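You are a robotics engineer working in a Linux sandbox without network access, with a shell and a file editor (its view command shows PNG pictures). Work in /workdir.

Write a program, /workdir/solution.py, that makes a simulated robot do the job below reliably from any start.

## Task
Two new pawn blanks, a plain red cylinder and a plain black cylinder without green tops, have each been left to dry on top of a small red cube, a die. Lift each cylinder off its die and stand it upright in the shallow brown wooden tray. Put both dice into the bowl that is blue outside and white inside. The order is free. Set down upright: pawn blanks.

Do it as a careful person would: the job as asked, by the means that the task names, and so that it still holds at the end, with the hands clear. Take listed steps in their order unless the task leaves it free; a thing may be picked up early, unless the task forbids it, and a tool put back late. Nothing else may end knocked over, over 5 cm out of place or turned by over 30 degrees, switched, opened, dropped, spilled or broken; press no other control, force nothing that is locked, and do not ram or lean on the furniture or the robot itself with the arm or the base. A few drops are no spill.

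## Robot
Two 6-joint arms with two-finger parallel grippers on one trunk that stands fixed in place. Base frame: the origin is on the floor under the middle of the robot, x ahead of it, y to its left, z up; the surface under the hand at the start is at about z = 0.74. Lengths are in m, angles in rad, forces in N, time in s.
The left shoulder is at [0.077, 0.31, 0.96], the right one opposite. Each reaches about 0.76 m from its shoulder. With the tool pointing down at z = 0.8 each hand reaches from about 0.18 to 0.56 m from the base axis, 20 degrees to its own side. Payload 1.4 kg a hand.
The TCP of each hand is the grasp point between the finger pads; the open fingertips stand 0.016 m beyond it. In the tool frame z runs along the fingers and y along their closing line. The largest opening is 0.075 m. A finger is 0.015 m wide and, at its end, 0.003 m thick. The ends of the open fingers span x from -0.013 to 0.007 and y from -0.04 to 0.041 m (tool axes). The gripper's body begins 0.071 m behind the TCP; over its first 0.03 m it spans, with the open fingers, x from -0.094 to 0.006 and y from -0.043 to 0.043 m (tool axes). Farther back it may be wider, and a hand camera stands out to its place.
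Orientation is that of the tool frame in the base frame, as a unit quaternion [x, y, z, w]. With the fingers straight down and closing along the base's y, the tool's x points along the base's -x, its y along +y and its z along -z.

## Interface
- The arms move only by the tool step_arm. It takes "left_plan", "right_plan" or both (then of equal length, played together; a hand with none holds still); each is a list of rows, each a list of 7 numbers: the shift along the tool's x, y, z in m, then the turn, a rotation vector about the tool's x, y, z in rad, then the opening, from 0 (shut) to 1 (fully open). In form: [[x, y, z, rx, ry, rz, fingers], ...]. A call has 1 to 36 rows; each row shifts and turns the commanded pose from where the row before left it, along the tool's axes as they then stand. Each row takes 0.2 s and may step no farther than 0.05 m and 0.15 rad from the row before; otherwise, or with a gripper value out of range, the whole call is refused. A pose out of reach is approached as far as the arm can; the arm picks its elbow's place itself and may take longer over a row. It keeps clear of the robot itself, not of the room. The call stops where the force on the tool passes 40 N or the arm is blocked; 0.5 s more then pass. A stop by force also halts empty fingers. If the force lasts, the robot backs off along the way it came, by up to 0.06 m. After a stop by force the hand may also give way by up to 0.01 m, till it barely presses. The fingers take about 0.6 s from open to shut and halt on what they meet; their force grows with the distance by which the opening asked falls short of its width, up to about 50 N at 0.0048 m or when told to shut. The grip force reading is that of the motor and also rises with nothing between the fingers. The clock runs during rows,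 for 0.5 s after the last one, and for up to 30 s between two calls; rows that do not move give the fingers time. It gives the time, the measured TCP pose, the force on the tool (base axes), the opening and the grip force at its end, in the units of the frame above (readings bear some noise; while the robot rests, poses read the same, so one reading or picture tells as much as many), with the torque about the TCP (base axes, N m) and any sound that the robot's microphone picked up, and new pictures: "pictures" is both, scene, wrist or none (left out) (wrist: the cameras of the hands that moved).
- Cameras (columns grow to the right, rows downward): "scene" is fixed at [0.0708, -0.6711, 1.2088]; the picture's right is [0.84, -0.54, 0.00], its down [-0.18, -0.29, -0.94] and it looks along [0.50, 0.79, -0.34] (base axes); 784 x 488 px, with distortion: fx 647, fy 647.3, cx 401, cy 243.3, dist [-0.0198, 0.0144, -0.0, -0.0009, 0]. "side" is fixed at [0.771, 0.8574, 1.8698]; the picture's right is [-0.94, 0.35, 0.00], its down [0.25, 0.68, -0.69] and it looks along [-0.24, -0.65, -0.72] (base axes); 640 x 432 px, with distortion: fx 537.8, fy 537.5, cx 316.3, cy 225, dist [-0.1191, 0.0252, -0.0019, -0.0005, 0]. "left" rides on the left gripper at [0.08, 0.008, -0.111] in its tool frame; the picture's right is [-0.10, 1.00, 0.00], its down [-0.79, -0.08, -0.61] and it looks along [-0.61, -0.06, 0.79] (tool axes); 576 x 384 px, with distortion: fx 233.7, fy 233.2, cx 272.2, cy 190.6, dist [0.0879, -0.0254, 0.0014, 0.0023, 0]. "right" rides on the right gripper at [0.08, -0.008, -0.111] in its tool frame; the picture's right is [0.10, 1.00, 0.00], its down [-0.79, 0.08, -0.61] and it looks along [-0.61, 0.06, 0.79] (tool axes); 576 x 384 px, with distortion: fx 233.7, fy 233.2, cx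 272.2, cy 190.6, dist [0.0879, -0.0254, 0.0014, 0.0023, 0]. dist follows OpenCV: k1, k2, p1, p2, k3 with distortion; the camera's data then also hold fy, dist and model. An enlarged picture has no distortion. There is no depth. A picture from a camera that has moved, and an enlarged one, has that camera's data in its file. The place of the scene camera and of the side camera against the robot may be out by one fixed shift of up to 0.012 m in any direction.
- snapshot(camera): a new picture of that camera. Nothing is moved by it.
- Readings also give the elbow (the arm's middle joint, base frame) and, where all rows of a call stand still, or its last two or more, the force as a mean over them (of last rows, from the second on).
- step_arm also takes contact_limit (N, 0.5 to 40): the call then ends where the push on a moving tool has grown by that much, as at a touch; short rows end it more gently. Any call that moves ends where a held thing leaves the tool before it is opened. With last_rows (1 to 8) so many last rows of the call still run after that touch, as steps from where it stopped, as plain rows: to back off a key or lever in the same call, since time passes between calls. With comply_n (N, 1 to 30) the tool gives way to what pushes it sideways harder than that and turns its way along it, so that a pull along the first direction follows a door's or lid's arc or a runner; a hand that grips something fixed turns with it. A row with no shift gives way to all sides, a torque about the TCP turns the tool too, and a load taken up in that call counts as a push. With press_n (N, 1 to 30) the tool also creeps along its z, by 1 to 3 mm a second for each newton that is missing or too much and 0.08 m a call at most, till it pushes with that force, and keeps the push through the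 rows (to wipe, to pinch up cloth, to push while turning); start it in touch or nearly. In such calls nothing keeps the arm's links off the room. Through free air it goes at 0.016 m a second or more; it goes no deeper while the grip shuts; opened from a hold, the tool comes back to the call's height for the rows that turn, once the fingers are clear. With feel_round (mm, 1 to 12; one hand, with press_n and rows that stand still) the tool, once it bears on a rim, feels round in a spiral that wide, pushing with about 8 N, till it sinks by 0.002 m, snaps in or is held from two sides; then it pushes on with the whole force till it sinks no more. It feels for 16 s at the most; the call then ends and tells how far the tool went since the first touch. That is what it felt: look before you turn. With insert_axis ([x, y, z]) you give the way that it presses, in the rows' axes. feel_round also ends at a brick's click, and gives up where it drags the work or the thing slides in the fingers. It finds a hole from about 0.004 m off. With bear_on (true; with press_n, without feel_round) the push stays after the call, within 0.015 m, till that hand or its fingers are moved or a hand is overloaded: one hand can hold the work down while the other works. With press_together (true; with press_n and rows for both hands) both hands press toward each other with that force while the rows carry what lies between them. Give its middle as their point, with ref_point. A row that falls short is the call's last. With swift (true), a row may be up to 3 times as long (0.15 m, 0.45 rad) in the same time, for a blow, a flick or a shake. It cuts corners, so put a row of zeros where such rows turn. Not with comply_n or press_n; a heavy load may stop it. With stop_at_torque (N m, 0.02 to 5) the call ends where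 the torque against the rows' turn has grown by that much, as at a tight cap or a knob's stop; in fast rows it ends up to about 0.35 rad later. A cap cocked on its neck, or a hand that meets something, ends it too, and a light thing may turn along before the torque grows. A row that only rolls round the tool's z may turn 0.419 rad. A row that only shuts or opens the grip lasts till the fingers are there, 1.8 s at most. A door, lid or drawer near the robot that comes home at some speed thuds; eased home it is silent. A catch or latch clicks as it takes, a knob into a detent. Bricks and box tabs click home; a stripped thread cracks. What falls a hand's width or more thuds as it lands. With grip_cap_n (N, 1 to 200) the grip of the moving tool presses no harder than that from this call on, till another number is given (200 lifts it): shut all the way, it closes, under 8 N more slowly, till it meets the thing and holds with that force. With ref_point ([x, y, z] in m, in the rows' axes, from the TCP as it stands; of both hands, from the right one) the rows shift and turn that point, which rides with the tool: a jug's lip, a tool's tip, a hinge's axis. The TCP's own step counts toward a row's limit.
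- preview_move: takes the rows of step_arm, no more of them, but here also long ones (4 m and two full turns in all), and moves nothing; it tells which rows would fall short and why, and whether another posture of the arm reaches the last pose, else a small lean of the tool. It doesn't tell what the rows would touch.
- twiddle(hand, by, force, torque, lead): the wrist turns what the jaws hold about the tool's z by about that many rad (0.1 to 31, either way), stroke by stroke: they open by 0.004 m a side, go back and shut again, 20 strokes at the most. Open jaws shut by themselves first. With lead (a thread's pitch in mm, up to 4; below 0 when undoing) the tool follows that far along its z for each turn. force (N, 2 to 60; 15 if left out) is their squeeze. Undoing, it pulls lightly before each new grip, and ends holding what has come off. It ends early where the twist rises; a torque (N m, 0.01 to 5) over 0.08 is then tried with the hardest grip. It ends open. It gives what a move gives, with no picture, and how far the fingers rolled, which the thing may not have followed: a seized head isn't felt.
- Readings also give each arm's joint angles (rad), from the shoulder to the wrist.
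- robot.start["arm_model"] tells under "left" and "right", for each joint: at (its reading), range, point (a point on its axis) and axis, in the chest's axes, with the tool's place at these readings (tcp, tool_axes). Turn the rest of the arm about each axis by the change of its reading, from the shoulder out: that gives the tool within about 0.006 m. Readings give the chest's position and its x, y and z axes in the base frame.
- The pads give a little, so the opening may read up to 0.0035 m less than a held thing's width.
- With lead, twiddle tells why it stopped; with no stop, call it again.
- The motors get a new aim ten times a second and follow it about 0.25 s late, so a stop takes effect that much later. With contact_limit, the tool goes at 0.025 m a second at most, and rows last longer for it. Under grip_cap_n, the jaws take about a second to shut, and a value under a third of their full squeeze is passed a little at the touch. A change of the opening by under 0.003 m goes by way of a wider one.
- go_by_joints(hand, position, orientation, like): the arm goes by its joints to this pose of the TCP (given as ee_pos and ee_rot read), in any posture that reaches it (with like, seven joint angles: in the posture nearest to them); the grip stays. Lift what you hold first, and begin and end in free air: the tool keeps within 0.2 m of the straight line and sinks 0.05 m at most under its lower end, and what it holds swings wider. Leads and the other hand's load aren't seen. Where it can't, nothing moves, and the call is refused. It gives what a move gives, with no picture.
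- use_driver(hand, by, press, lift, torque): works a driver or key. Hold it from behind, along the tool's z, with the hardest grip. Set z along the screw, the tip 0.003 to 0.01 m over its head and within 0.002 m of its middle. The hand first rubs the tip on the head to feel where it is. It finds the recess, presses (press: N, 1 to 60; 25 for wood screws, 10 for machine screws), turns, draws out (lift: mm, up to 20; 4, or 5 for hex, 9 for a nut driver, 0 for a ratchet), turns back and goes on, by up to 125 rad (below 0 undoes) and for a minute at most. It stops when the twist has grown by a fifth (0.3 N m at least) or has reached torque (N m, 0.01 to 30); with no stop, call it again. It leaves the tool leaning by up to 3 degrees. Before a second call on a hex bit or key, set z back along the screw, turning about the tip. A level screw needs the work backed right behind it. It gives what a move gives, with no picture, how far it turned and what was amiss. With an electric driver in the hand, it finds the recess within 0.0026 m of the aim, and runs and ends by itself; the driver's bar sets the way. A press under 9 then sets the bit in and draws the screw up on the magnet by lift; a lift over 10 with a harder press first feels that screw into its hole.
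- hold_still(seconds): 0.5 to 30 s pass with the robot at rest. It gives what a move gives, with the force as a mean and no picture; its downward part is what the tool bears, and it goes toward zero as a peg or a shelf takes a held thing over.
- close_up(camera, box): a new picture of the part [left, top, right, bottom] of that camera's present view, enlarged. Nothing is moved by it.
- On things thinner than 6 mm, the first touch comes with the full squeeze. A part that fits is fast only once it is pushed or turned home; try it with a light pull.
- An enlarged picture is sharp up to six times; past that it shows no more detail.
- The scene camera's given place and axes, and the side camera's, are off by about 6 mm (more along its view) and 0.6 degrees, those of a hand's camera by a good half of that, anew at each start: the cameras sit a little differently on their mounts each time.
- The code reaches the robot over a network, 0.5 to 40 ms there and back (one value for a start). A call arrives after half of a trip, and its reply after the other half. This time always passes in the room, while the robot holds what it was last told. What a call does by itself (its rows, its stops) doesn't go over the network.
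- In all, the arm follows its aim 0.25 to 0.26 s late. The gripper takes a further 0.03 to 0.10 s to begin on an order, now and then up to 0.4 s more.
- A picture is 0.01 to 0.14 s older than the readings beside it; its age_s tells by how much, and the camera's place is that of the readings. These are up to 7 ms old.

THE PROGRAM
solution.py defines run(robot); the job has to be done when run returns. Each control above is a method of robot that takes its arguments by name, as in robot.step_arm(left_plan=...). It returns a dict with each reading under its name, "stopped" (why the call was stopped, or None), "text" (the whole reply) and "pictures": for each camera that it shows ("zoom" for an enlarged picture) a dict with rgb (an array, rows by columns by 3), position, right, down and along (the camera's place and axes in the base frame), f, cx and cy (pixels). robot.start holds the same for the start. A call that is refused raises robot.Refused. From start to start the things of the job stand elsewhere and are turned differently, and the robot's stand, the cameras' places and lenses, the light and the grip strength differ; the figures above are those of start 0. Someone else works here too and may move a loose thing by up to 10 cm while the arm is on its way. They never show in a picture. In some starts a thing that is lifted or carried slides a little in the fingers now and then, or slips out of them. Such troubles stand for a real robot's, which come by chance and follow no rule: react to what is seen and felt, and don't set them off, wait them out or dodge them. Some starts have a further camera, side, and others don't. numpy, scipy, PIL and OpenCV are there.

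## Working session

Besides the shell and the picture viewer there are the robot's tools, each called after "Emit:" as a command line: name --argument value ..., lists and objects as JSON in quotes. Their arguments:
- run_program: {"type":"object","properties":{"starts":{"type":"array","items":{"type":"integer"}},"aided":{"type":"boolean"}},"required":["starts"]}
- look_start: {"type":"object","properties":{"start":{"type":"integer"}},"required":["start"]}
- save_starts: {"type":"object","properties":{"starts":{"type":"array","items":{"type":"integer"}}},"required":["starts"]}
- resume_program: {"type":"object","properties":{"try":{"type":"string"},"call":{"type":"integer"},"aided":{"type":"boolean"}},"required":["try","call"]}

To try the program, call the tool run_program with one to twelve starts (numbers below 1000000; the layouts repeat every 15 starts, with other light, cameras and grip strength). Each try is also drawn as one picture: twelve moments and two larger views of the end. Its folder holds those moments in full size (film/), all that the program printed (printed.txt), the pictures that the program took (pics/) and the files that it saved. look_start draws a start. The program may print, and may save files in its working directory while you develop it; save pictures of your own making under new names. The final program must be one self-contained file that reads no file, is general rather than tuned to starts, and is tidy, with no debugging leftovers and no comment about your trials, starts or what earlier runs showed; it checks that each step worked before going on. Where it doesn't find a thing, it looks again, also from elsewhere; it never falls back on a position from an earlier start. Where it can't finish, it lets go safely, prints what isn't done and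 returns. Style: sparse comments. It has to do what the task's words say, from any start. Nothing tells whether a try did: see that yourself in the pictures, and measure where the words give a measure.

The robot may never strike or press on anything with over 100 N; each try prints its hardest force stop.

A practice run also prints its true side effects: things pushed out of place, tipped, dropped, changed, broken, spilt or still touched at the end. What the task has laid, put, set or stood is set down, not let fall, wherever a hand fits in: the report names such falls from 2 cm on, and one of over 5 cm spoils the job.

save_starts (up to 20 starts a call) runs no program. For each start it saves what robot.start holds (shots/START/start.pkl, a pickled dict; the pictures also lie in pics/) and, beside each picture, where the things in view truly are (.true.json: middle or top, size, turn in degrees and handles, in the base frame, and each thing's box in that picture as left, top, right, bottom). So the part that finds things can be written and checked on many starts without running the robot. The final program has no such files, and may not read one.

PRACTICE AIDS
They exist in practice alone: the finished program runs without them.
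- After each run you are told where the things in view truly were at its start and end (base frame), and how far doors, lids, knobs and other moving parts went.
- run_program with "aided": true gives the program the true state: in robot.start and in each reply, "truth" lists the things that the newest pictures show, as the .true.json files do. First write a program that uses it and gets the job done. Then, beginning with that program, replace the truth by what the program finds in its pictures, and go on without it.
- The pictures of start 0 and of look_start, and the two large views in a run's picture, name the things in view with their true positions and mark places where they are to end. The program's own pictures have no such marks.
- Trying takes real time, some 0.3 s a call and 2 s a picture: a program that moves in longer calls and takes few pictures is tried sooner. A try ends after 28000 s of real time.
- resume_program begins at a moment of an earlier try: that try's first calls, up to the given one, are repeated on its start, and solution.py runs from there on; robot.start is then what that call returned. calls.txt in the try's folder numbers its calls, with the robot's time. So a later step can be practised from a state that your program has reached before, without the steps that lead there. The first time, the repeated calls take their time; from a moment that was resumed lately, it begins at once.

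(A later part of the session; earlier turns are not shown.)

```bash
cd /workdir && cat parts/g_job.py parts/x_dev.py
```

```text
class Job:
    def __init__(self, robot):
        self.robot, self.world = robot, World()
        self.arms = [Arm(robot, side) for side in ("left", "right")]
        self.parked = set()
        self.grip = self.lost = None
        self.checked = False

    @property
    def arm(self):
        """The arm that is over the table."""
        return self.arms[0]

    def look(self, camera=None):
        arm = None if camera else self.arm
        name = camera or arm.side
        picture = self.robot.snapshot(camera=name)["pictures"][name]
        if arm:
            arm.read_picture(picture)
        view = View(name, picture, arm)
        if arm and self.grip:
            self.check_grip(view)
        return self.without_load(view)

    def closer(self, whole, points, margin):
        """An enlarged view of these points."""
        pixels = whole.pixels(points)
        low, high = pixels.min(axis=0), pixels.max(axis=0)
        part = np.clip(((high - low + 2 * margin * whole.scale(points.mean(axis=0))) / whole.size).max(), 1 / 6, 1)
        half = part * whole.size / 2
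        middle = np.clip((low + high) / 2, half, whole.size - half)
        box = [int(round(edge)) for edge in (*(middle - half), *(middle + half))]
        picture = self.robot.close_up(camera=whole.name, box=box)["pictures"]["zoom"]
        return self.without_load(View(whole.name, picture, whole.arm, whole))

    def without_load(self, view):
        if view.arm and self.grip:
            middle = self.grip.middle
            view.hand |= view.silhouette(view.from_tool(middle + 1.35 * (self.grip.points - middle)))
        return view

    def check_grip(self, whole):
        """Make sure that the piece is still held, and see how it sits between the fingers."""
        grip = self.grip
        if not grip.holding():
            raise Setback(f"the {grip.piece} has slipped out")
        view = self.closer(whole, whole.from_tool(grip.points), 0.016)
        view.hand = view.hidden()

        def place(points, x):
            return view.from_tool(points @ (about(1, x[3]) @ grip.axes).T + grip.middle + x[:3])

        mean, fits = np.r_[np.zeros(4), view.error], []
        for slide in (0.003, 0.008):
            prior = np.diag(np.r_[1.3 * slide, 0.001, 1.3 * slide, 50 * slide, [1e-5] * 6] ** 2)
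            reach = slide * view.scale(view.from_tool(grip.middle))
            fits.append(fit(view, [(grip.shape, grip.piece.colour)], place, mean, mean, prior, reach, 0.00015))
            if fits[-1][2] > 0.7:
                break
        x, _, met = max(fits, key=lambda result: result[2])
        if met > 0.5:
            grip.middle, grip.axes = grip.middle + x[:3], about(1, x[3]) @ grip.axes

    def calibrate(self):
        """Find the hand camera's place; the open fingers have to stand against a light background for it."""
        arm = self.arm
        for spot in [None, (0.3, 0.2), (0.32, 0.05), (0.28, 0.33), (0.36, 0.12)]:
            if arm.calibrated:
                return
            if spot:
                self.park(self.arms[1])
                self.travel(np.array([spot[0], arm.sign * spot[1], 0.92]), tool_axes(0, -5 * DEG), FULL_OPENING)
            whole = self.look()
            tips = whole.from_tool([FINGERTIP + [0, side * FULL_OPENING / 2, 0] for side in (-1, 1)])
            self.closer(whole, tips, 0.02).calibrate()

    def use(self, arm):
        """Clear the other arm away from the table."""
        if arm is not self.arm:
            self.arms.reverse()
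        self.park(self.arms[1])

    def park(self, arm):
        if arm not in self.parked:
            path = route(arm, np.array([0.3, 0.46 * arm.sign, 1.0]), tool_axes(0.3 * arm.sign, 0.05), TRAVEL_HEIGHT + 0.03)
            arm.move(*path, pace=0.045)
            self.parked.add(arm)

    def travel(self, position, axes, opening):
        """Go up, across and, if the goal is lower, down."""
        arm = self.arm
        self.parked.discard(arm)
        path = route(arm, position, axes, TRAVEL_HEIGHT)
        if arm.pose[0][2] < TRAVEL_HEIGHT - 0.02:
            arm.move(path[0], pace=0.02)
        arm.move(*path[1:], arm.within_reach(position, axes), pace=0.035, opening=None if self.grip else opening)

    def carry(self, position, axes):
        """Take the held piece there, as low as the things in between allow."""
        points = np.vstack([HAND[self.grip.opening], self.grip.points])
        for height in np.arange(TABLE + 0.05, TRAVEL_HEIGHT + 0.03, 0.008):
            path = route(self.arm, position, axes, height)
            swept = np.vstack([at + points @ frame.T for at, frame in path])
            if min(room(self.world.things, swept), swept[:, 2].min() - TABLE) > 0.018:
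                break
        self.arm.move(*path, pace=0.031)

    def examine(self, whole, thing):
        """Look closely at what lies there; returns the view and the sightings, the nearest first."""
        view = self.closer(whole, thing.points(), 0.018)
        found = sorted(self.world.find_pieces(view, thing), key=lambda piece: piece.gap(thing.foot))
        return view, [piece for piece in found if piece.quality > 0.5]

    def scan(self, view):
        """Update the world from a view; whatever is new or changed gets a closer look. Returns the things seen."""
        world = self.world
        seen = [thing for thing in (world.find_container(view, kind) for kind in ("bowl", "tray")) if thing]
        if world.bowl and world.bowl in seen and world.bowl_floor_shown(view) > 0.5:
            any_red = (view.masks["red"] & world.bowl_mouth(view)).any()
            seen += world.count_dice(self.closer(view, world.bowl.placed(BOWL_FLOOR), 0.015) if any_red else view)
        for thing in world.find_pieces(view):
            known = world.same_as(thing)
            placed = [piece for piece in world.pieces if piece.pawn and world.in_place(piece) and piece.colour == thing.colour]
            if known and known not in seen:
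                seen.append(world.note(thing, seen))
            elif placed and placed[0].gap(thing.foot) < 0.025:
                seen += placed
            elif view.inside(view.pixels(thing.points()), 0.012 * view.scale(thing.foot)).all():
                seen += [world.note(sighting, seen) for sighting in self.examine(view, thing)[1][:1]]
        return seen

    def identify(self, whole, piece, seen):
        """Bring a piece up to date from a close look; it is forgotten if it shows neither there nor in the scan."""
        view, found = self.examine(whole, piece)
        found = [thing for thing in found if (thing.pawn, thing.colour) == (piece.pawn, piece.colour)]
        if found:
            view.learn(*found[0].sighting)
            self.world.note(found[0])
        elif piece not in seen:
            self.forget(piece, "is not where it was")

    def overlook(self, point, wide=False):
        """Look at the table around a point, with the other hand if that is much nearer."""
        point = np.r_[point[:2], TABLE]
        near, other = (np.linalg.norm(point - arm.links.base) for arm in self.arms)
        self.use(self.arms[1] if other < near - 0.09 and not self.grip else self.arm)
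        bearing = self.arm.links.bearing(point)
        stance = (bearing / 2, 0.5, 43 * DEG) if wide else (bearing, 0.32, 22 * DEG)
        self.travel(*vantage(self.arm, point, *stance), FULL_OPENING)
        return self.look()

    def search(self):
        """Look from one place after another until everything is found."""
        world = self.world
        spots = [(self.lost, False), ((0.54, 0.03), True), ("tray", False), ("bowl", False), ((0.54, -0.17), True),
                 ((0.42, -0.17), False), ((0.4, 0.02), False), ((0.56, 0.2), True), ((0.42, 0.2), False),
                 ((0.68, 0.05), True), ((0.45, 0.35), True), ((0.45, -0.33), True)]
        self.lost = None
        for spot, wide in spots:
            if isinstance(spot, str):
                spot = getattr(world, spot) and getattr(world, spot).foot
            if spot is not None and world.missing():
                self.scan(self.overlook(spot, wide))
        for camera in ("scene", "side"):
            if world.missing() and camera in self.robot.start["pictures"] and not self.grip:
                self.park(self.arm)
                self.scan(self.look(camera))

    def confirm(self, point):
        """Look down on a spot and check the pieces that were left there."""
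        world, view = self.world, self.overlook(point)
        seen = self.scan(view)
        for piece in list(world.pieces):
            if piece.gap(point) < 0.06 and not (world.bowl and world.bowl.holds(piece.foot)):
                self.identify(view, piece, seen)

    def forget(self, piece, reason):
        self.world.pieces.remove(piece)
        self.lost = piece.foot
        raise Setback(f"the {piece} {reason}")

    def refine(self, piece):
        """Measure the piece against the hand; returns whether it is still there."""
        view = self.closer(self.look(), piece.points(), 0.014)
        sighting = self.world.judge(view, Thing(piece.kind, piece.pose, piece.colour, piece.base))
        if sighting.quality < 0.7:
            found = [thing for thing in self.world.find_pieces(view, piece) if self.world.same_as(thing) is piece]
            sighting = max([sighting, *found], key=lambda thing: thing.quality)
        if sighting.quality < 0.45:
            return False
        view.learn(*sighting.sighting)
        piece.pose = sighting.pose
        return True

    def approach(self, piece):
        """Check the scene from above the piece; returns heading, tilt and opening of a grasp, or None to think again."""
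        world = self.world
        _, plan = plan_grasp(world, self.arms, piece)
        if plan is None:
            self.forget(piece, "cannot be taken where it is")
        arm, heading, _, opening = plan
        kind, foot = piece.kind, piece.foot
        self.use(arm)
        self.travel(*vantage(arm, foot + 0.015 * UP, heading, 0.22, 38 * DEG), opening)
        whole = self.look()
        self.identify(whole, piece, self.scan(whole))
        if piece.kind != kind or piece.gap(foot) > 0.035 or piece not in world.pieces:
            return None
        _, plan = plan_grasp(world, [arm], piece)
        return plan and plan[1:]

    def fetch(self, piece):
        plan = self.approach(piece)
        if plan is None:
            return
        world, arm = self.world, self.arm
        heading, tilt, opening = plan
        position, axes = grasp_pose(piece, heading, tilt)
        self.travel(position + 0.04 * UP, axes, opening)
        for heights in ((0.022, 0.006), (0.001,)):
            if not self.refine(piece) or np.linalg.norm(grasp_pose(piece, heading, tilt)[0] - position) > 0.02:
                self.forget(piece, "is not where it was")
            position, axes = grasp_pose(piece, heading, tilt)
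            arm.move(*[(position + height * UP, axes) for height in heights], pace=0.01)
        arm.settle(position, axes)

        grip = Grip(arm, piece, *arm.pose)
        arm.fingers(*[grip.width + gap for gap in (0.014, 0.007, 0.002)], 0)
        if not grip.holding():
            arm.fingers(opening)
            self.forget(piece, "is not between the fingers")
        self.grip, world.held = grip, piece
        world.pieces.remove(piece)
        if piece.kind == "stacked":
            world.pieces.append(Thing("die", piece.pose))
            piece.kind = "standing"
        arm.move((arm.pose[0] + 0.006 * UP, axes), (arm.pose[0] + 0.03 * UP, axes), pace=0.01)

    def hover(self, ground, place):
        """Carry the piece over its place and look; backs away for a wider view if the tray or bowl does not show."""
        position, axes = self.grip.resting(*place)
        back, height = {"bowl": (0.02, 0.105), "tray": (0.03, 0.07), "table": (0.0, 0.06)}[ground]
        for away in (0, 0.04, 0.1):
            self.carry(np.r_[position[:2], TABLE + height + away] - (back + away / 2) * level(place[1]), axes)
            seen = self.scan(self.look())
            if ground == "table" or getattr(self.world, ground) in seen:
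                return
        setattr(self.world, ground, None)
        raise Setback(f"the {ground} is not where it was")

    def deliver(self):
        world, grip = self.world, self.grip
        self.look()
        _, ground, kind, place = plan_delivery(world, grip)
        for _ in range(4):
            if place is None:
                break
            container = getattr(world, ground, None)
            self.hover(ground, place)
            moved = container and getattr(world, ground).gap(container.foot) > 0.03
            before = ground
            _, ground, kind, place = plan_delivery(world, grip)
            if ground == before and not moved:
                self.confirm(self.set_down(ground, kind, place).foot)
                return
        raise Setback(f"found no way to set the {grip.piece} down")

    def set_down(self, ground, kind, place):
        """Lower the held piece until it rests, let go and lift the hand; returns the piece as it is left."""
        world, grip, arm = self.world, self.grip, self.arm
        spot, heading, tilt = place
        position, axes = grip.resting(*place)
        self.carry(position + 0.026 * UP, axes)
        arm.move(arm.within_reach(position + 0.026 * UP, axes), pace=0.014)
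        if container := getattr(world, ground, None):
            now = world.find_container(self.look(), ground)
            if now is None or now.gap(container.foot) > 0.015:
                raise Setback(f"the {ground} is not where it was")
            spot = spot + now.foot - container.foot
            position, axes = grip.resting(spot, heading, tilt)
        arm.move(arm.within_reach(position + 0.018 * UP, axes), (position + 0.008 * UP, axes), pace=0.01)
        arm.settle(position + 0.006 * UP, axes, within=0.0025, tries=2)
        arm.touch_down(position + 0.006 * UP, axes, 0.014 if spot[2] < world.floor(spot) + 0.003 else 0.003)
        if not grip.holding() or arm.pose[0][2] > position[2] + (0.012 if grip.piece.pawn else 0.02):
            raise Setback(f"the {grip.piece} did not come down on its place")
        middle = arm.pose[0] + arm.pose[1] @ grip.middle
        arm.fingers(grip.width + 0.004, grip.width + 0.009, grip.opening)
        self.grip = world.held = None
        piece = Thing(kind, [*middle[:2], heading + np.pi / 2 * grip.by_ends], grip.piece.colour, world.floor(middle))
        world.pieces.append(piece)
        arm.move(arm.within_reach(arm.pose[0] + 0.04 * UP, axes), pace=0.012)
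        return piece

    def recover(self):
        """After a setback, find out whether the piece is still held."""
        if self.grip:
            self.arm.fingers(0)
            if not self.grip.holding():
                self.lost, opening = self.arm.pose[0], self.grip.opening
                self.grip = self.world.held = None
                self.arm.fingers(opening)

    def open_items(self):
        world = self.world
        pieces = [piece for piece in world.pieces if not world.in_place(piece)]
        return sorted(pieces, key=lambda piece: (not piece.pawn, piece.kind == "stacked", piece.gap(self.arm.links.base)))

    def step(self):
        """Do the next thing; returns False once there is nothing left that can be done."""
        world = self.world
        if world.missing() and not (self.grip and world.tray and world.bowl):
            self.search()
        if not (world.tray and world.bowl):
            return False
        if self.grip:
            self.deliver()
        elif self.open_items():
            self.checked = False
            self.fetch(self.open_items()[0])
        elif not self.checked:
            self.confirm(world.tray.foot)
            self.checked = True
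        else:
            return False
        return True

    def work(self):
        for _ in self.arms:
            self.arms.reverse()
            self.calibrate()
        setbacks, shaken = 0, False
        for _ in range(50):
            try:
                if shaken:
                    shaken = False
                    self.recover()
                if setbacks > 10 or not self.step():
                    return
            except Setback as setback:
                print(f"Trying again: {setback}.")
                setbacks, shaken = setbacks + 1, True

    def withdraw(self):
        """Leave anything that is still held on the table, and get the hand clear."""
        if self.grip:
            _, ground, kind, place = plan_delivery(self.world, self.grip, aside=True)
            if place:
                self.set_down(ground, kind, place)
        self.park(self.arm)

    def report(self):
        world = self.world
        undone = [f"the {piece} is not in its place" for piece in (*self.open_items(), world.held) if piece]
        undone += [f"no {name} was found" for name in world.missing()]
        print("Not done: " + "; ".join(undone) + "." if undone else "Both pawn blanks stand in the tray and both dice lie in the bowl.")


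def run(robot):
    job = Job(robot)
    for stage in (job.work, job.withdraw):
        try:
            stage()
        except (Setback, robot.Refused) as trouble:
            print(f"Stopped: {trouble}.")
    job.report()


# ---- development hooks ----
import pickle, time, copy
np.set_printoptions(precision=1, suppress=True, linewidth=200, floatmode="fixed")
OUTSIDE = True
LOGF = open("dev.txt", "w")
VIEWS, SHOTS, STATE = [], [], dict(t=0.0, n=0, truth={})
def log(*a):
    print(f"{STATE['n']:3d} {STATE['t']:5.1f}", *a, file=LOGF); LOGF.flush()
def show(t):
    return "-" if not t else f"{t.kind}{'-' + t.colour[0] if t.pawn else ''}({t.pose[0]*1e3:.0f},{t.pose[1]*1e3:.0f},{t.pose[2]/DEG:.0f})q{t.quality:.2f}"
class Spy:
    def __init__(s, robot):
        s.r, s.start, s.Refused = robot, robot.start, robot.Refused
    def __getattr__(s, name):
        def call(**k):
            o = getattr(s.r, name)(**k); STATE["n"] += 1; STATE["t"] = o.get("t", STATE["t"]) or STATE["t"]
            if o.get("truth"): STATE["truth"] = o["truth"]
            if o.get("stopped"): log("STOPPED", o["stopped"], o["text"][:300].replace("\n", " "))
            if name == "step_arm":
                STATE["last"] = o
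                if "ound" in o["text"] or "hud" in o["text"]: log("SOUND", [l for l in o["text"].split("\n") if "ound" in l or "hud" in l])
            return o
        return call
_vinit = View.__init__
def vinit(s, name, picture, arm=None, whole=None):
    _vinit(s, name, picture, arm, whole); s.n = STATE["n"]; s.raw = picture["rgb"]
    J = STATE.get("job")
    VIEWS.append(dict(n=s.n, name=name, cam={k: v for k, v in picture.items() if k != "rgb"}, whole=whole and whole.n, truth=STATE["truth"],
                      arm=arm and {k: copy.deepcopy(getattr(arm, k)) for k in ("reading", "width", "mount", "error", "covariance", "side")},
                      world=J and [dict(vars(t)) for t in J.world.things],
                      grip=J and J.grip and dict(middle=J.grip.middle, axes=J.grip.axes, kind=J.grip.piece.kind, colour=J.grip.piece.colour)))
View.__init__ = vinit
def overlay(view, items, tag):
    im = view.raw.copy()
    for pts, err in items:
        _, px, _ = outline(view, pts, pts, err, 70)
        for u in px:
            if view.inside(u): cv2.circle(im, (int(u[0] + .5), int(u[1] + .5)), 1, (0, 255, 0), -1)
    im = cv2.resize(im, (384, 256), interpolation=cv2.INTER_AREA)
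    cv2.putText(im, f"{view.n} {tag}", (4, 14), 0, .5, (0, 255, 255), 1); SHOTS.append(im)
def items(things): return [(t.placed(p), t.sighting[0]) for t in things if t and t.sighting for p, _ in t.parts()]
def hook(cls, name):
    def deco(f):
        old = getattr(cls, name)
        setattr(cls, name, lambda s, *a, **k: f(old, s, *a, **k))
    return deco
def err(a): return f"d{a.error[:3]*1e3} w{a.error[3:]/DEG}"
@hook(Job, "__init__")
def _(old, s, robot): old(s, robot); STATE["job"] = s
@hook(View, "calibrate")
def _(old, s): old(s); log("mount", s.arm.side, s.arm.calibrated, s.arm.mount * 1e3)
@hook(Job, "scan")
def _(old, s, view, *a):
    r = old(s, view, *a); log("scan", view.n, view.name, *map(show, r), err(view)); overlay(view, items(r), "scan"); return r
@hook(Job, "examine")
def _(old, s, whole, thing):
    v, f = old(s, whole, thing); log(" examine", v.n, show(thing), "->", *map(show, f)); overlay(v, items(f), "examine"); return v, f
@hook(Job, "closer")
def _(old, s, *a):
    STATE["zoom"] = old(s, *a); return STATE["zoom"]
@hook(World, "judge")
def _(old, s, view, thing):
    r = old(s, view, thing); STATE.setdefault("judged", []).append(r); return r
@hook(Job, "refine")
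def _(old, s, piece):
    rel = piece.foot - s.arm.pose[0]; STATE["judged"] = []
    r = old(s, piece); v = STATE["zoom"]
    log(" refine", v.n, r, show(piece), f"q{STATE['judged'][0].quality:.2f}/{len(STATE['judged'])}", "change", (piece.foot - s.arm.pose[0] - rel) * 1e3, err(s.arm))
    overlay(v, [(piece.placed(p), v.error) for p, _ in piece.parts()], "refine"); return r
@hook(Job, "check_grip")
def _(old, s, whole):
    g = s.grip; m, u = g.middle, g.upright; STATE["fits"] = []
    old(s, whole); v = STATE["zoom"]; r = max(STATE["fits"])
    log(" in hand", v.n, f"met {r:.2f}/{len(STATE['fits'])} w {s.arm.width*1e3:.1f} middle", g.middle * 1e3, "change", (g.middle - m) * 1e3, f"upright {g.upright/DEG:.1f} change {(g.upright-u)/DEG:.1f}")
    overlay(v, [(v.from_tool(g.points), v.error)], "hand"); return r
@hook(Arm, "move")
def _(old, s, *poses, **k):
    try: old(s, *poses, **k)
    finally: log("    move", s.side[0], len(poses), "to", poses[-1][0] * 1e3, np.array(attitude(poses[-1][1])) / DEG, "off", (s.pose[0] - poses[-1][0]) * 1e3, "F", np.array(STATE["last"][s.side + "_wrist_force"]))
@hook(Arm, "fingers")
def _(old, s, *o):
    p = s.pose[0]; old(s, *o); log("    fingers", o[-1], f"w {s.width*1e3:.1f}", "moved", (s.pose[0] - p) * 1e3)
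@hook(Arm, "touch_down")
def _(old, s, position, axes, depth):
    old(s, position, axes, depth); log(" touch", "rel. expected", (s.pose[0] - position + 0.006 * UP) * 1e3, err(s))
    for cam in ("scene", "side") if OUTSIDE else ():
        if cam in s.robot.start["pictures"]:
            v = View.__new__(View); _vinit(v, cam, s.robot.start["pictures"][cam]); c = v.pixels(s.pose[0] + [-0.03, 0, 0.04])[0]
            h = np.array([1.5, 1]) * 0.09 * v.scale(s.pose[0]); c = np.clip(c, h, v.size - h)
            im = s.robot.close_up(camera=cam, box=[int(x) for x in (*(c - h), *(c + h))])["pictures"]["zoom"]["rgb"]
            VIEWS.append(dict(n=STATE["n"])); cv2.imwrite(f"out{STATE['n']}.png", im[..., ::-1])
@hook(Setback, "__init__")
def _(old, s, *a): old(s, *a); log("SETBACK", *a)
_fit = fit
def fit(*a):
    r = _fit(*a); STATE.setdefault("fits", []).append(r[2]); return r
@hook(World, "count_dice")
def _(old, s, view):
    r = old(s, view); red = cv2.morphologyEx(view.masks["reddish"].astype(np.uint8), cv2.MORPH_CLOSE, disc(0.002 * view.scale(s.bowl.foot))) > 0
    red &= ~grown(~s.bowl_mouth(view), 0.003 * view.scale(s.bowl.foot))
    one = np.mean([view.silhouette(Thing("die", [*(r[0] if r else s.bowl).pose[:2], y * DEG], base=TABLE + .008).points()).sum() for y in (0, 30, 60)])
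    log(" count", view.n, len(r), f"{red.sum() / one:.2f}")
    if r: overlay(view, [(r[0].points(), view.error)], f"count {len(r)}")
    return r
_pg, _pd, _run = plan_grasp, plan_delivery, run
def plan_grasp(world, arms, piece):
    t = time.time(); STATE["quiet"] = True; c, p = _pg(world, arms, piece); STATE["quiet"] = False
    log("GRASP", show(piece), f"{c:.1f}", p and (p[0].side, round(p[1] / DEG), round(p[2] / DEG), p[3]), f"{time.time()-t:.1f}s"); return c, p
def plan_delivery(world, grip, **k):
    t = time.time(); r = _pd(world, grip, **k)
    if not STATE.get("quiet"): log("DELIVER", f"{r[0]:.1f}", r[1], r[2], r[3] and (r[3][0] * 1e3, round(r[3][1] / DEG), round(r[3][2] / DEG)), f"{time.time()-t:.1f}s")
    return r
def run(robot):
    try: _run(Spy(robot))
    finally:
        log("END"); pickle.dump(VIEWS, open("views.pkl", "wb"))
        while len(SHOTS) % 20: SHOTS.append(SHOTS[0] * 0)
        for k in range(0, len(SHOTS), 20):
            cv2.imwrite(f"dev{k//20}.png", np.vstack([np.hstack(SHOTS[i:i + 5]) for i in range(k, k + 20, 5)])[..., ::-1])
```

```bash
cd /workdir && cut -c1-200 runs/008_start12/dev.txt | sed -n 1,140p
```

```text
  2   0.0 mount right True [ 1.3  0.8 -3.0]
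  4   0.0 mount left True [ 1.9  2.8 -3.2]
  5   3.2     move r 12 to [ 300.0 -460.0 1000.0] [-17.2   2.9] off [-0.3 -0.2 -1.6] F [ 0.2  0.8 -0.3]
  6   4.7     move l 5 to [ 325.2   77.8 1041.7] [-14.7  26.0] off [-0.7 -0.3 -6.8] F [ 0.6  0.3 -1.7]
  7   4.7  count 7 0 0.00
  8   4.7  examine 8 stacked-r(473,100,1)q0.93 -> stacked-r(474,101,-0)q0.85
  9   4.7  examine 9 lying-b(491,-58,149)q0.78 -> stacked-b(475,-49,-3)q0.78
  9   4.7 scan 7 left bowl(648,-88,-3)q0.85 tray(662,152,44)q0.96 stacked-r(474,101,-0)q0.85 stacked-b(475,-49,-3)q0.78 d[-0.4 -0.3 -0.3] w[ 3.7 -0.5 -0.6]
  9   4.7 GRASP stacked-r(474,101,-0)q0.85 2.7 ('left', -26, 39, 0.046) 0.4s
 10   8.2     move l 9 to [453.2 101.5 865.0] [-25.7  20.0] off [2.8 0.2 7.8] F [ 2.7 -2.3  0.4]
 11   8.2 scan 11 left tray(669,152,44)q0.95 stacked-b(478,-49,3)q0.90 stacked-r(477,100,83)q0.83 d[-1.3 -0.2 -1.1] w[ 3.7 -0.4 -0.4]
 12   8.2  examine 12 stacked-r(477,100,83)q0.83 -> stacked-r(477,100,-2)q0.87
 12   8.2 GRASP stacked-r(477,100,-2)q0.87 3.0 ('left', -26, 36, 0.046) 0.3s
 13  10.4     move l 3 to [472.7 102.2 819.5] [-25.6  36.0] off [-2.2 -0.2 -2.3] F [ 0.0 -0.7  3.1]
 15  10.4  refine 15 True stacked-r(477,100,-4)q0.87 q0.89/1 change [-1.7  0.3  2.1] d[-0.3 -0.0 -2.6] w[ 3.7 -0.3 -0.4]
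 16  11.8     move l 2 to [471.9 102.3 785.5] [-25.6  36.0] off [-1.4 -1.1 -0.8] F [ 1.7 -0.5  3.0]
 18  11.8  refine 18 True stacked-r(476,100,-5)q0.87 q0.91/1 change [-0.5 -0.4  0.1] d[-0.1  0.1 -2.6] w[ 3.8 -0.2 -0.3]
 19  12.6     move l 1 to [471.6 102.0 780.5] [-25.6  36.0] off [-1.3  1.0 -1.9] F [0.3 0.0 1.6]
 20  13.3     move l 1 to [471.6 102.0 779.5] [-25.6  36.0] off [0.3 0.1 0.0] F [ 1.8 -1.5  0.0]
 21  14.9     fingers 0 w 17.5 moved [ 0.3  0.0 -0.1]
 22  16.4     move l 2 to [472.2 102.1 809.4] [-25.6  36.0] off [-0.6 -0.3 -0.3] F [-0.5  0.5 -4.3]
 24  16.4  in hand 24 met 0.97/1 w 17.5 middle [1.1 0.3 9.8] change [-0.0  0.3 -0.3] upright 37.3 change 1.5
 24  16.4 DELIVER 0.8 tray standing (array([690.8, 173.5, 745.0]), -11, 40) 0.0s
 25  18.6     move l 8 to [655.9 180.2 810.0] [-11.3  40.3] off [-0.8 -2.2  4.6] F [-9.4  1.9  0.7]
 27  18.6  in hand 27 met 0.68/2 w 17.5 middle [5.9 1.3 0.1] change [ 4.8  1.0 -9.7] upright 27.5 change -9.7
 27  18.6 scan 26 left tray(673,151,43)q0.97 d[-1.3  0.2 -2.2] w[ 3.6  0.5 -0.4]
 27  18.6 DELIVER 2.5 tray standing (array([641.9, 138.6, 745.0]), -16, 31) 0.0s
 28  20.1     move l 3 to [646.5 136.0 790.0] [-15.5  30.5] off [-0.4 -0.2 -0.1] F [-13.4   3.1   1.2]
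 29  20.8     move l 1 to [646.5 136.0 789.2] [-15.5  30.5] off [-1.9 -1.6 -4.8] F [ 9.1 -2.6 -1.0]
 31  20.8  in hand 31 met 0.96/1 w 17.5 middle [1.5 0.5 9.3] change [-4.4 -0.7  9.2] upright 38.7 change 11.2
 32  22.1     move l 2 to [639.0 137.0 777.5] [-15.5  30.5] off [-2.2  1.1 -7.1] F [-11.2   3.5   0.8]
 33  23.0     move l 1 to [639.0 137.0 775.5] [-15.5  30.5] off [-0.0  1.2 -3.8] F [-4.9  0.9 -1.2]
 34  23.8     move l 1 to [639.0 137.0 775.5] [-15.5  30.5] off [-1.5  1.5 -3.3] F [ 3.3 -1.1 -1.8]
 35  24.7     move l 1 to [639.0 137.0 773.0] [-15.5  30.5] off [-1.8  0.2 -2.2] F [ 3.0 -1.5  0.1]
 36  25.4     move l 1 to [639.0 137.0 770.5] [-15.5  30.5] off [ 0.4 -0.8  1.1] F [-3.1  0.6  0.6]
 37  26.1     move l 1 to [639.0 137.0 768.0] [-15.5  30.5] off [ 2.3 -0.6  4.9] F [-1.0  0.9  0.9]
 38  27.1     move l 1 to [641.3 136.4 772.9] [-15.8  30.8] off [ 2.5 -0.2  3.7] F [-6.0  2.9  0.3]
 38  27.1  touch rel. expected [ 4.8 -0.8  7.1] d[-1.1  1.3 -2.7] w[ 3.8  0.5 -0.3]
 41  28.3     fingers 0.032 w 32.0 moved [ 1.3 -0.4  2.8]
 42  29.8     move l 1 to [645.1 135.8 819.4] [-15.5  30.5] off [-1.0 -0.1 -2.3] F [-2.7  0.8 -2.0]
 43  31.0     move l 1 to [636.4 137.9 865.0] [-15.5  30.5] off [0.9 0.3 2.1] F [-0.5  0.6 -1.6]
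 44  32.5     move l 5 to [569.2 149.1 919.3] [-15.6  20.0] off [ 1.1  1.5 -3.2] F [-3.7  1.0 -2.0]
 45  32.5  count 45 0 0.00
 45  32.5 scan 45 left bowl(652,-84,3)q0.56 tray(671,151,44)q0.96 standing-r(645,138,-16)q0.00 stacked-b(479,-47,1)q0.79 d[-0.2 -0.3 -0.3] w[ 4.7  1.0 -1.0]
 46  32.5  examine 46 standing-r(645,138,-16)q0.00 -> lying-r(631,143,-19)q0.81
 46  32.5 GRASP lying-r(631,143,-19)q0.81 42.9 ('left', -31, 27, 0.046) 2.7s
 47  37.0     move l 4 to [606.2 148.4 865.0] [-30.6  23.0] off [-0.7 -3.6  8.6] F [-3.4  1.1  0.3]
 48  37.0 scan 48 left bowl(647,-72,11)q0.67 tray(673,153,43)q0.84 lying-r(631,145,162)q0.84 d[-0.2 -4.4 -3.3] w[ 7.1  0.5 -0.5]
 49  37.0  examine 49 lying-r(631,145,162)q0.84 -> lying-r(631,146,-18)q0.85
 49  37.0 GRASP lying-r(631,146,-18)q0.85 40.6 ('left', -6, 48, 0.036) 4.2s
 50  44.1     move l 5 to [618.6 147.1 803.7] [-6.1 48.0] off [2.8 2.2 2.7] F [-3.4  0.6  3.6]
 52  44.1  refine 52 False lying-r(631,146,-18)q0.85 q0.12/1 change [ 0.3 -3.1 -1.8] d[-0.1 -1.7 -1.1] w[ 5.9  0.5 -0.4]
 52  44.1 SETBACK the red pawn blank is not where it was
 53  45.5     move l 1 to [621.0 152.3 865.0] [-6.3 48.6] off [ 0.5 -0.6 -0.1] F [ 0.9  0.9 -2.1]
 54  47.3     move l 5 to [553.1 158.3 919.3] [-15.1  20.0] off [ 2.3 -0.6  6.9] F [ 1.8 -0.2  0.9]
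 55  47.3  count 55 0 0.00
 56  47.3  examine 56 lying-r(631,148,163)q0.78 -> lying-r(631,148,162)q0.78
 56  47.3 scan 55 left bowl(649,-75,-6)q0.58 tray(671,156,43)q0.95 stacked-b(479,-41,5)q0.86 lying-r(631,148,162)q0.78 d[ 0.4 -0.4  0.6] w[ 5.7  1.1 -1.1]
 56  47.3 GRASP lying-r(631,148,162)q0.78 42.4 ('left', -30, 24, 0.046) 3.1s
 57  52.2     move l 4 to [606.4 153.3 865.0] [-30.5  23.0] off [ 0.0 -1.3  2.4] F [ 1.5 -0.5  1.1]
 58  52.2 scan 58 left bowl(648,-74,-2)q0.73 tray(672,155,43)q0.85 lying-r(631,148,-18)q0.81 d[-0.6 -1.2 -2.9] w[ 6.3  0.4 -0.8]
 59  52.2  examine 59 lying-r(631,148,-18)q0.81 -> lying-r(631,148,-18)q0.82
 59  52.2 GRASP lying-r(631,148,-18)q0.82 43.0 ('left', -30, 24, 0.036) 2.7s
 60  56.4     move l 2 to [623.0 152.6 805.6] [-30.4  24.0] off [-3.6  0.5 -5.6] F [-12.4   1.5   0.5]
 62  56.4  refine 62 True lying-r(631,146,162)q0.82 q0.66/7 change [ 0.7 -3.3  0.3] d[-0.9  0.4 -3.3] w[ 6.1  0.1 -0.8]
 63  58.2     move l 2 to [623.4 150.9 771.6] [-30.4  24.0] off [0.9 1.2 0.8] F [ 5.5 -0.9  0.8]
 65  58.2  refine 65 True lying-r(631,144,162)q0.82 q0.49/6 change [ 0.0 -3.0 -0.1] d[-0.8  1.6 -3.3] w[ 6.0 -0.0 -0.8]
 66  59.2     move l 1 to [623.3 149.1 766.6] [-30.4  24.0] off [2.1 0.1 1.4] F [-5.1  1.3  1.2]
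 67  60.0     move l 1 to [623.3 149.1 765.6] [-30.4  24.0] off [ 1.5 -1.0  1.0] F [10.6 -1.7 -0.4]
 68  60.9     move l 1 to [623.3 149.1 765.6] [-30.4  24.0] off [ 1.1 -1.1 -1.3] F [-1.4  0.3  0.7]
 69  61.6     move l 1 to [623.3 149.1 765.6] [-30.4  24.0] off [-0.7  0.1  1.4] F [-9.0  2.4 -0.1]
 70  62.5     move l 1 to [623.3 149.1 765.6] [-30.4  24.0] off [ 0.2 -1.5 -1.3] F [ 5.6 -1.6 -0.9]
 71  64.0     fingers 0 w 17.5 moved [-0.3  0.1  4.6]
 72  65.6     move l 2 to [623.2 147.7 798.8] [-30.4  24.0] off [-3.5 -0.1 -7.2] F [ 0.0 -0.9 -2.0]
 74  65.6  in hand 74 met 0.70/2 w 17.3 middle [-9.4  0.7 11.2] change [-5.9  0.7 -1.6] upright -62.5 change 3.2
 74  65.6 DELIVER 24.0 table lying (array([390.0, 120.0, 740.0]), -29, 27) 0.4s
 75  68.7     move l 10 to [377.8 125.8 800.0] [-28.6  27.5] off [ 1.0 -0.1  0.4] F [ 5.7 -1.9 -3.0]
 77  68.7  in hand 77 met 0.81/1 w 17.3 middle [-9.5  0.9 11.3] change [-0.1  0.1  0.1] upright -63.0 change -0.4
 78  68.7  examine 78 standing-b(511,-84,-0)q0.68 -> stacked-b(480,-44,10)q0.89
 78  68.7 scan 76 left tray(672,154,44)q0.98 stacked-b(480,-44,10)q0.89 d[ 1.2  2.5 -0.5] w[ 3.4 -0.6  0.2]
 78  68.7 DELIVER 24.0 table lying (array([390.0, 120.0, 740.0]), -29, 27) 0.4s
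 79  70.5     move l 2 to [377.6 125.8 790.0] [-28.6  27.0] off [-2.2  0.2 -0.6] F [-5.5  3.2  1.5]
 80  71.3     move l 1 to [377.6 125.8 780.8] [-28.6  27.0] off [-0.5  0.8  0.7] F [-0.3  0.3  2.8]
 81  72.4     move l 2 to [377.6 125.8 762.8] [-28.6  27.0] off [ 0.3 -1.1 -1.6] F [0.3 1.3 3.0]
 82  73.1     move l 1 to [377.6 125.8 758.3] [-28.6  27.0] off [ 0.4  0.0 -0.1] F [ 1.6 -0.5  3.2]
 83  73.8     move l 1 to [377.6 125.8 755.8] [-28.6  27.0] off [-0.2 -0.8  2.1] F [1.2 0.1 5.3]
 84  74.6     move l 1 to [377.6 125.8 753.3] [-28.6  27.0] off [ 0.1 -0.6  4.1] F [-2.6  2.2 10.1]
 85  75.5     move l 1 to [377.8 125.2 757.4] [-28.6  27.3] off [ 0.6 -0.7  1.1] F [ 0.3  0.7 -0.3]
 85  75.5  touch rel. expected [ 0.7 -1.3  3.7] d[ 1.2  2.5 -0.5] w[ 3.4 -0.6  0.2]
 88  77.2     fingers 0.032 w 32.2 moved [ 0.5 -0.9  0.2]
 89  78.5     move l 1 to [378.9 123.6 798.7] [-28.6  27.0] off [0.0 0.3 0.9] F [ 0.1 -0.4 -2.8]
 90  80.0     move l 1 to [378.9 123.9 865.0] [-28.8  26.9] off [-0.1 -0.2  0.9] F [ 3.4 -1.0 -2.0]
 91  81.5     move l 4 to [360.8 125.9 933.6] [-28.7   5.0] off [1.2 1.0 5.7] F [-1.0  0.0 -1.0]
 92  81.5 scan 92 left lying-r(391,118,154)q0.99 stacked-b(481,-44,8)q0.95 die(477,101,1)q0.69 d[ 0.5  1.0 -0.2] w[ 2.9 -0.5  0.2]
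 93  81.5  examine 93 lying-r(391,118,154)q0.99 -> lying-r(392,118,154)q0.97
 93  81.5 GRASP lying-r(392,118,154)q0.97 17.5 ('left', -26, 48, 0.046) 9.7s
 94  93.2     move l 4 to [371.4 119.0 865.0] [-25.5  20.0] off [ 0.1 -2.3 -3.0] F [ 4.1 -1.4 -0.3]
 95  93.2 scan 95 left tray(670,154,45)q0.97 lying-r(393,117,153)q0.94 die(478,100,1)q0.69 d[ 0.9  0.4 -0.6] w[ 3.3 -0.7  0.1]
 96  93.2  examine 96 lying-r(393,117,153)q0.94 -> lying-r(394,116,154)q0.92
 96  93.2 GRASP lying-r(394,116,154)q0.92 17.5 ('left', -26, 48, 0.046) 4.8s
 97 100.6     move l 5 to [382.5 122.1 798.7] [-26.3  48.0] off [-4.4  0.6 -0.2] F [0.2 0.3 3.0]
 99 100.6  refine 99 True lying-r(393,117,152)q0.92 q0.91/1 change [-2.0  0.8 -0.1] d[ 2.3  0.1 -4.0] w[ 3.1 -0.9 -0.0]
100 102.2     move l 2 to [381.3 122.2 764.7] [-26.3  48.0] off [-5.2  2.2 -4.4] F [-1.1 -0.8  2.4]
102 102.2  refine 102 True lying-r(392,117,152)q0.92 q0.97/1 change [-0.4  0.8 -0.8] d[ 2.5 -0.4 -3.4] w[ 3.0 -0.8 -0.0]
103 103.1     move l 1 to [380.6 122.9 759.7] [-26.3  48.0] off [-0.5  0.3 -1.7] F [-3.0  0.6  3.1]
104 104.8     fingers 0 w 16.8 moved [ 3.6 -0.6  1.4]
105 106.1     move l 2 to [383.7 122.6 789.3] [-26.3  48.0] off [ 0.2 -0.9  1.4] F [ 2.7 -0.9 -5.1]
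107 106.1  in hand 107 met 0.76/1 w 16.8 middle [-0.2  0.3 15.9] change [ 2.2  0.3 -0.0] upright -42.0 change 0.3
107 106.1 DELIVER 14.2 table standing (array([320.0, 160.0, 740.0]), -28, -36) 0.3s
108 109.6     move l 12 to [327.9 155.4 800.0] [-28.3 -36.0] off [ 0.6 -0.6  0.1] F [-8.6  3.5  2.0]
110 109.6  in hand 110 met 0.53/2 w 16.8 middle [ 2.0  0.2 16.4] change [ 2.3 -0.1  0.5] upright -33.6 change 8.4
110 109.6 scan 109 left d[ 0.4 -0.1 -0.5] w[ 2.1 -0.5 -0.0]
110 109.6 DELIVER 12.2 table standing (array([320.0, 120.0, 740.0]), -35, -34) 0.1s
111 111.0     move l 3 to [328.8 113.7 793.2] [-34.7 -33.6] off [-0.1 -1.9 -1.5] F [-8.1  5.2  1.9]
112 111.8     move l 1 to [328.8 113.7 793.2] [-34.7 -33.6] off [-1.3  0.9 -3.6] F [-0.8  0.0 -1.2]
113 112.9     move l 2 to [328.8 113.7 775.2] [-34.7 -33.6] off [ 0.1 -0.1  0.7] F [-4.6  2.4  1.8]
114 113.6     move l 1 to [328.8 113.7 773.2] [-34.7 -33.6] off [ 1.5 -0.7 -0.4] F [-3.3  2.2  1.0]
115 114.3     move l 1 to [328.8 113.7 770.7] [-34.7 -33.6] off [0.2 0.3 0.9] F [ 6.6 -5.1  0.2]
116 115.1     move l 1 to [328.8 113.7 768.2] [-34.7 -33.6] off [ 0.6 -0.1  2.9] F [-10.4   6.2   2.5]
117 115.8     move l 1 to [328.8 113.7 765.7] [-34.7 -33.6] off [ 0.1 -1.3  5.2] F [-0.1  0.4  4.2]
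118 116.7     move l 1 to [328.9 112.4 770.9] [-34.9 -33.8] off [0.2 0.6 0.8] F [-2.5  1.8  0.1]
118 116.7  touch rel. expected [ 0.3 -0.7  4.5] d[ 0.4 -0.1 -0.5] w[ 2.1 -0.5 -0.0]
121 118.2     fingers 0.032 w 32.0 moved [ 0.5 -0.1  0.3]
122 119.5     move l 1 to [329.6 112.9 812.0] [-34.7 -33.6] off [ 1.5 -1.0 -9.0] F [ 3.9 -2.2 -0.5]
123 120.3 SETBACK the left arm stopped short: None
123 120.3     move l 1 to [331.1 111.9 865.0] [-35.0 -32.8] off [ -1.9   2.5 -53.2] F [ 8.1 -5.5 -2.4]
123 120.3 GRASP standing-r(320,119,-35)q0.00 2.4 ('left', -35, 36, 0.046) 0.3s
124 121.3 SETBACK the left arm stopped short: None
124 121.3     move l 1 to [329.2 114.4 865.0] [-34.9 -32.6] off [ -1.3   0.9 -44.6] F [ 1.4 -1.9 -1.4]
124 121.3 GRASP standing-r(320,119,-35)q0.00 2.4 ('left', -35, 36, 0.046) 0.3s
125 122.3 SETBACK the left arm stopped short: None
125 122.3     move l 1 to [327.9 115.3 865.0] [-34.9 -32.1] off [ -1.1   1.2 -40.0] F [ 2.4 -1.5 -0.7]
125 122.3 GRASP standing-r(320,119,-35)q0.00 2.4 ('left', -35, 36, 0.046) 0.3s
126 123.3 SETBACK the left arm stopped short: None
126 123.3     move l 1 to [326.8 116.5 865.0] [-34.9 -31.8] off [ -0.2  -0.6 -35.2] F [ 3.0 -3.2 -1.5]
126 123.3 GRASP standing-r(320,119,-35)q0.00 2.4 ('left', -35, 36, 0.046) 0.3s
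127 124.5     move l 1 to [326.6 115.9 865.0] [-34.9 -31.4] off [ -1.1   1.3 -28.1] F [-2.9  0.8 -0.4]
128 126.6     move l 8 to [300.3 123.3 865.0] [-34.8  20.0] off [  0.5  -0.9 -24.6] F [ 0.8 -0.8 -1.9]
129 126.6 scan 129 left tray(669,154,44)q0.98 standing-r(323,118,7)q0.98 stacked-b(481,-48,16)q0.81 d[ 0.7 -0.2  0.9] w[ 3.4 -1.1  0.1]
130 126.6  examine 130 standing-r(323,118,7)q0.98 -> standing-r(325,117,0)q0.95
```

```bash
cd /workdir && ls runs runs/008_start12 && python3 -c "
import pickle,numpy as np
s=pickle.load(open('shots/12/start.pkl','rb')) if __import__('os').path.exists('shots/12/start.pkl') else None
print(s['arm_model']['left']['range'],s['arm_model']['left']['at'])
"; cat rv.py
```

```text
runs:
002_start0
003_start14
004_start0
004_start10
004_start6
006_start0
006_start10
006_start6
007_start0
007_start6
007_start9
008_start12
008_start21
008_start24

runs/008_start12:
calls.txt
dev.txt
dev0.png
dev1.png
dev2.png
dev3.png
dev4.png
film
film.png
out119.png
out120.png
out165.png
out166.png
out202.png
out203.png
out244.png
out245.png
out39.png
out40.png
out86.png
out87.png
pics
printed.txt
solution.py
views.pkl
[[-2.58309, 3.01942], [-1.53589, 2.05949], [0.0, 0.0], [0.03491, 3.05433], [-1.53589, 1.53589], [0.03491, 3.10669], [-2.05949, 2.05949]] [0.45728, 0.12654, 0.0, 1.61268, 1.39906, 1.56347, 0.45658]
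import pickle,glob,numpy as np,cv2,sys
from lib import *
from types import SimpleNamespace as NS
from PIL import Image
_c={}
def entries(run):
    if run not in _c:_c[run]={e['n']:e for e in pickle.load(open(f'{run}/views.pkl','rb'))}
    return _c[run]
def view(run,n):
    e=entries(run)[n];pic=dict(e['cam']);f=[sorted((x for x in glob.glob(f'{run}/pics/*.png') if '/000_' not in x),key=lambda x:int(x.split('/')[-1].split('_')[0]))[list(entries(run)).index(n)]]
    pic['rgb']=np.array(Image.open(f[0]).convert('RGB'))
    v=View(e['name'],pic,e['arm'] and NS(**e['arm']),e['whole'] and view(run,e['whole']));v.raw=pic['rgb'];v.e=e
    return v
def world(v):
    W=World()
    for d in v.e['world']:
        t=Thing(d['kind'],d['pose']);vars(t).update(d)
        if t.small:W.pieces.append(t)
        else:setattr(W,t.kind,t)
    return W
def draw(v,things,im=None):
    im=v.raw.copy() if im is None else im
    for t in things:
        for p,_ in t.parts():
            _,px,_=outline(v,p,t.placed(p),t.sighting[0],100)
            for u in px:
                if v.inside(u): im[int(u[1]+.5),int(u[0]+.5)]=(0,255,0)
    return im
def show(t):
    return "-" if not t else f"{t.kind}{'-' + t.colour[0] if t.pawn else ''}({t.pose[0]*1e3:.0f},{t.pose[1]*1e3:.0f},{t.pose[2]/DEG:.0f})q{t.quality:.2f}"
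def grid(ims,n=3,f='v/a.png'):
    ims=list(ims)
    while len(ims)%n:ims.append(ims[0]*0)
    Image.fromarray(np.vstack([np.hstack(ims[i:i+n]) for i in range(0,len(ims),n)])).save(f)
if __name__=='__main__':
    ims=[]
    for a in sys.argv[2:]:
        im=cv2.resize(view(sys.argv[1],int(a)).raw,(576,384));cv2.putText(im,a,(4,20),0,.7,(0,255,255),2);ims.append(im)
    grid(ims)
```

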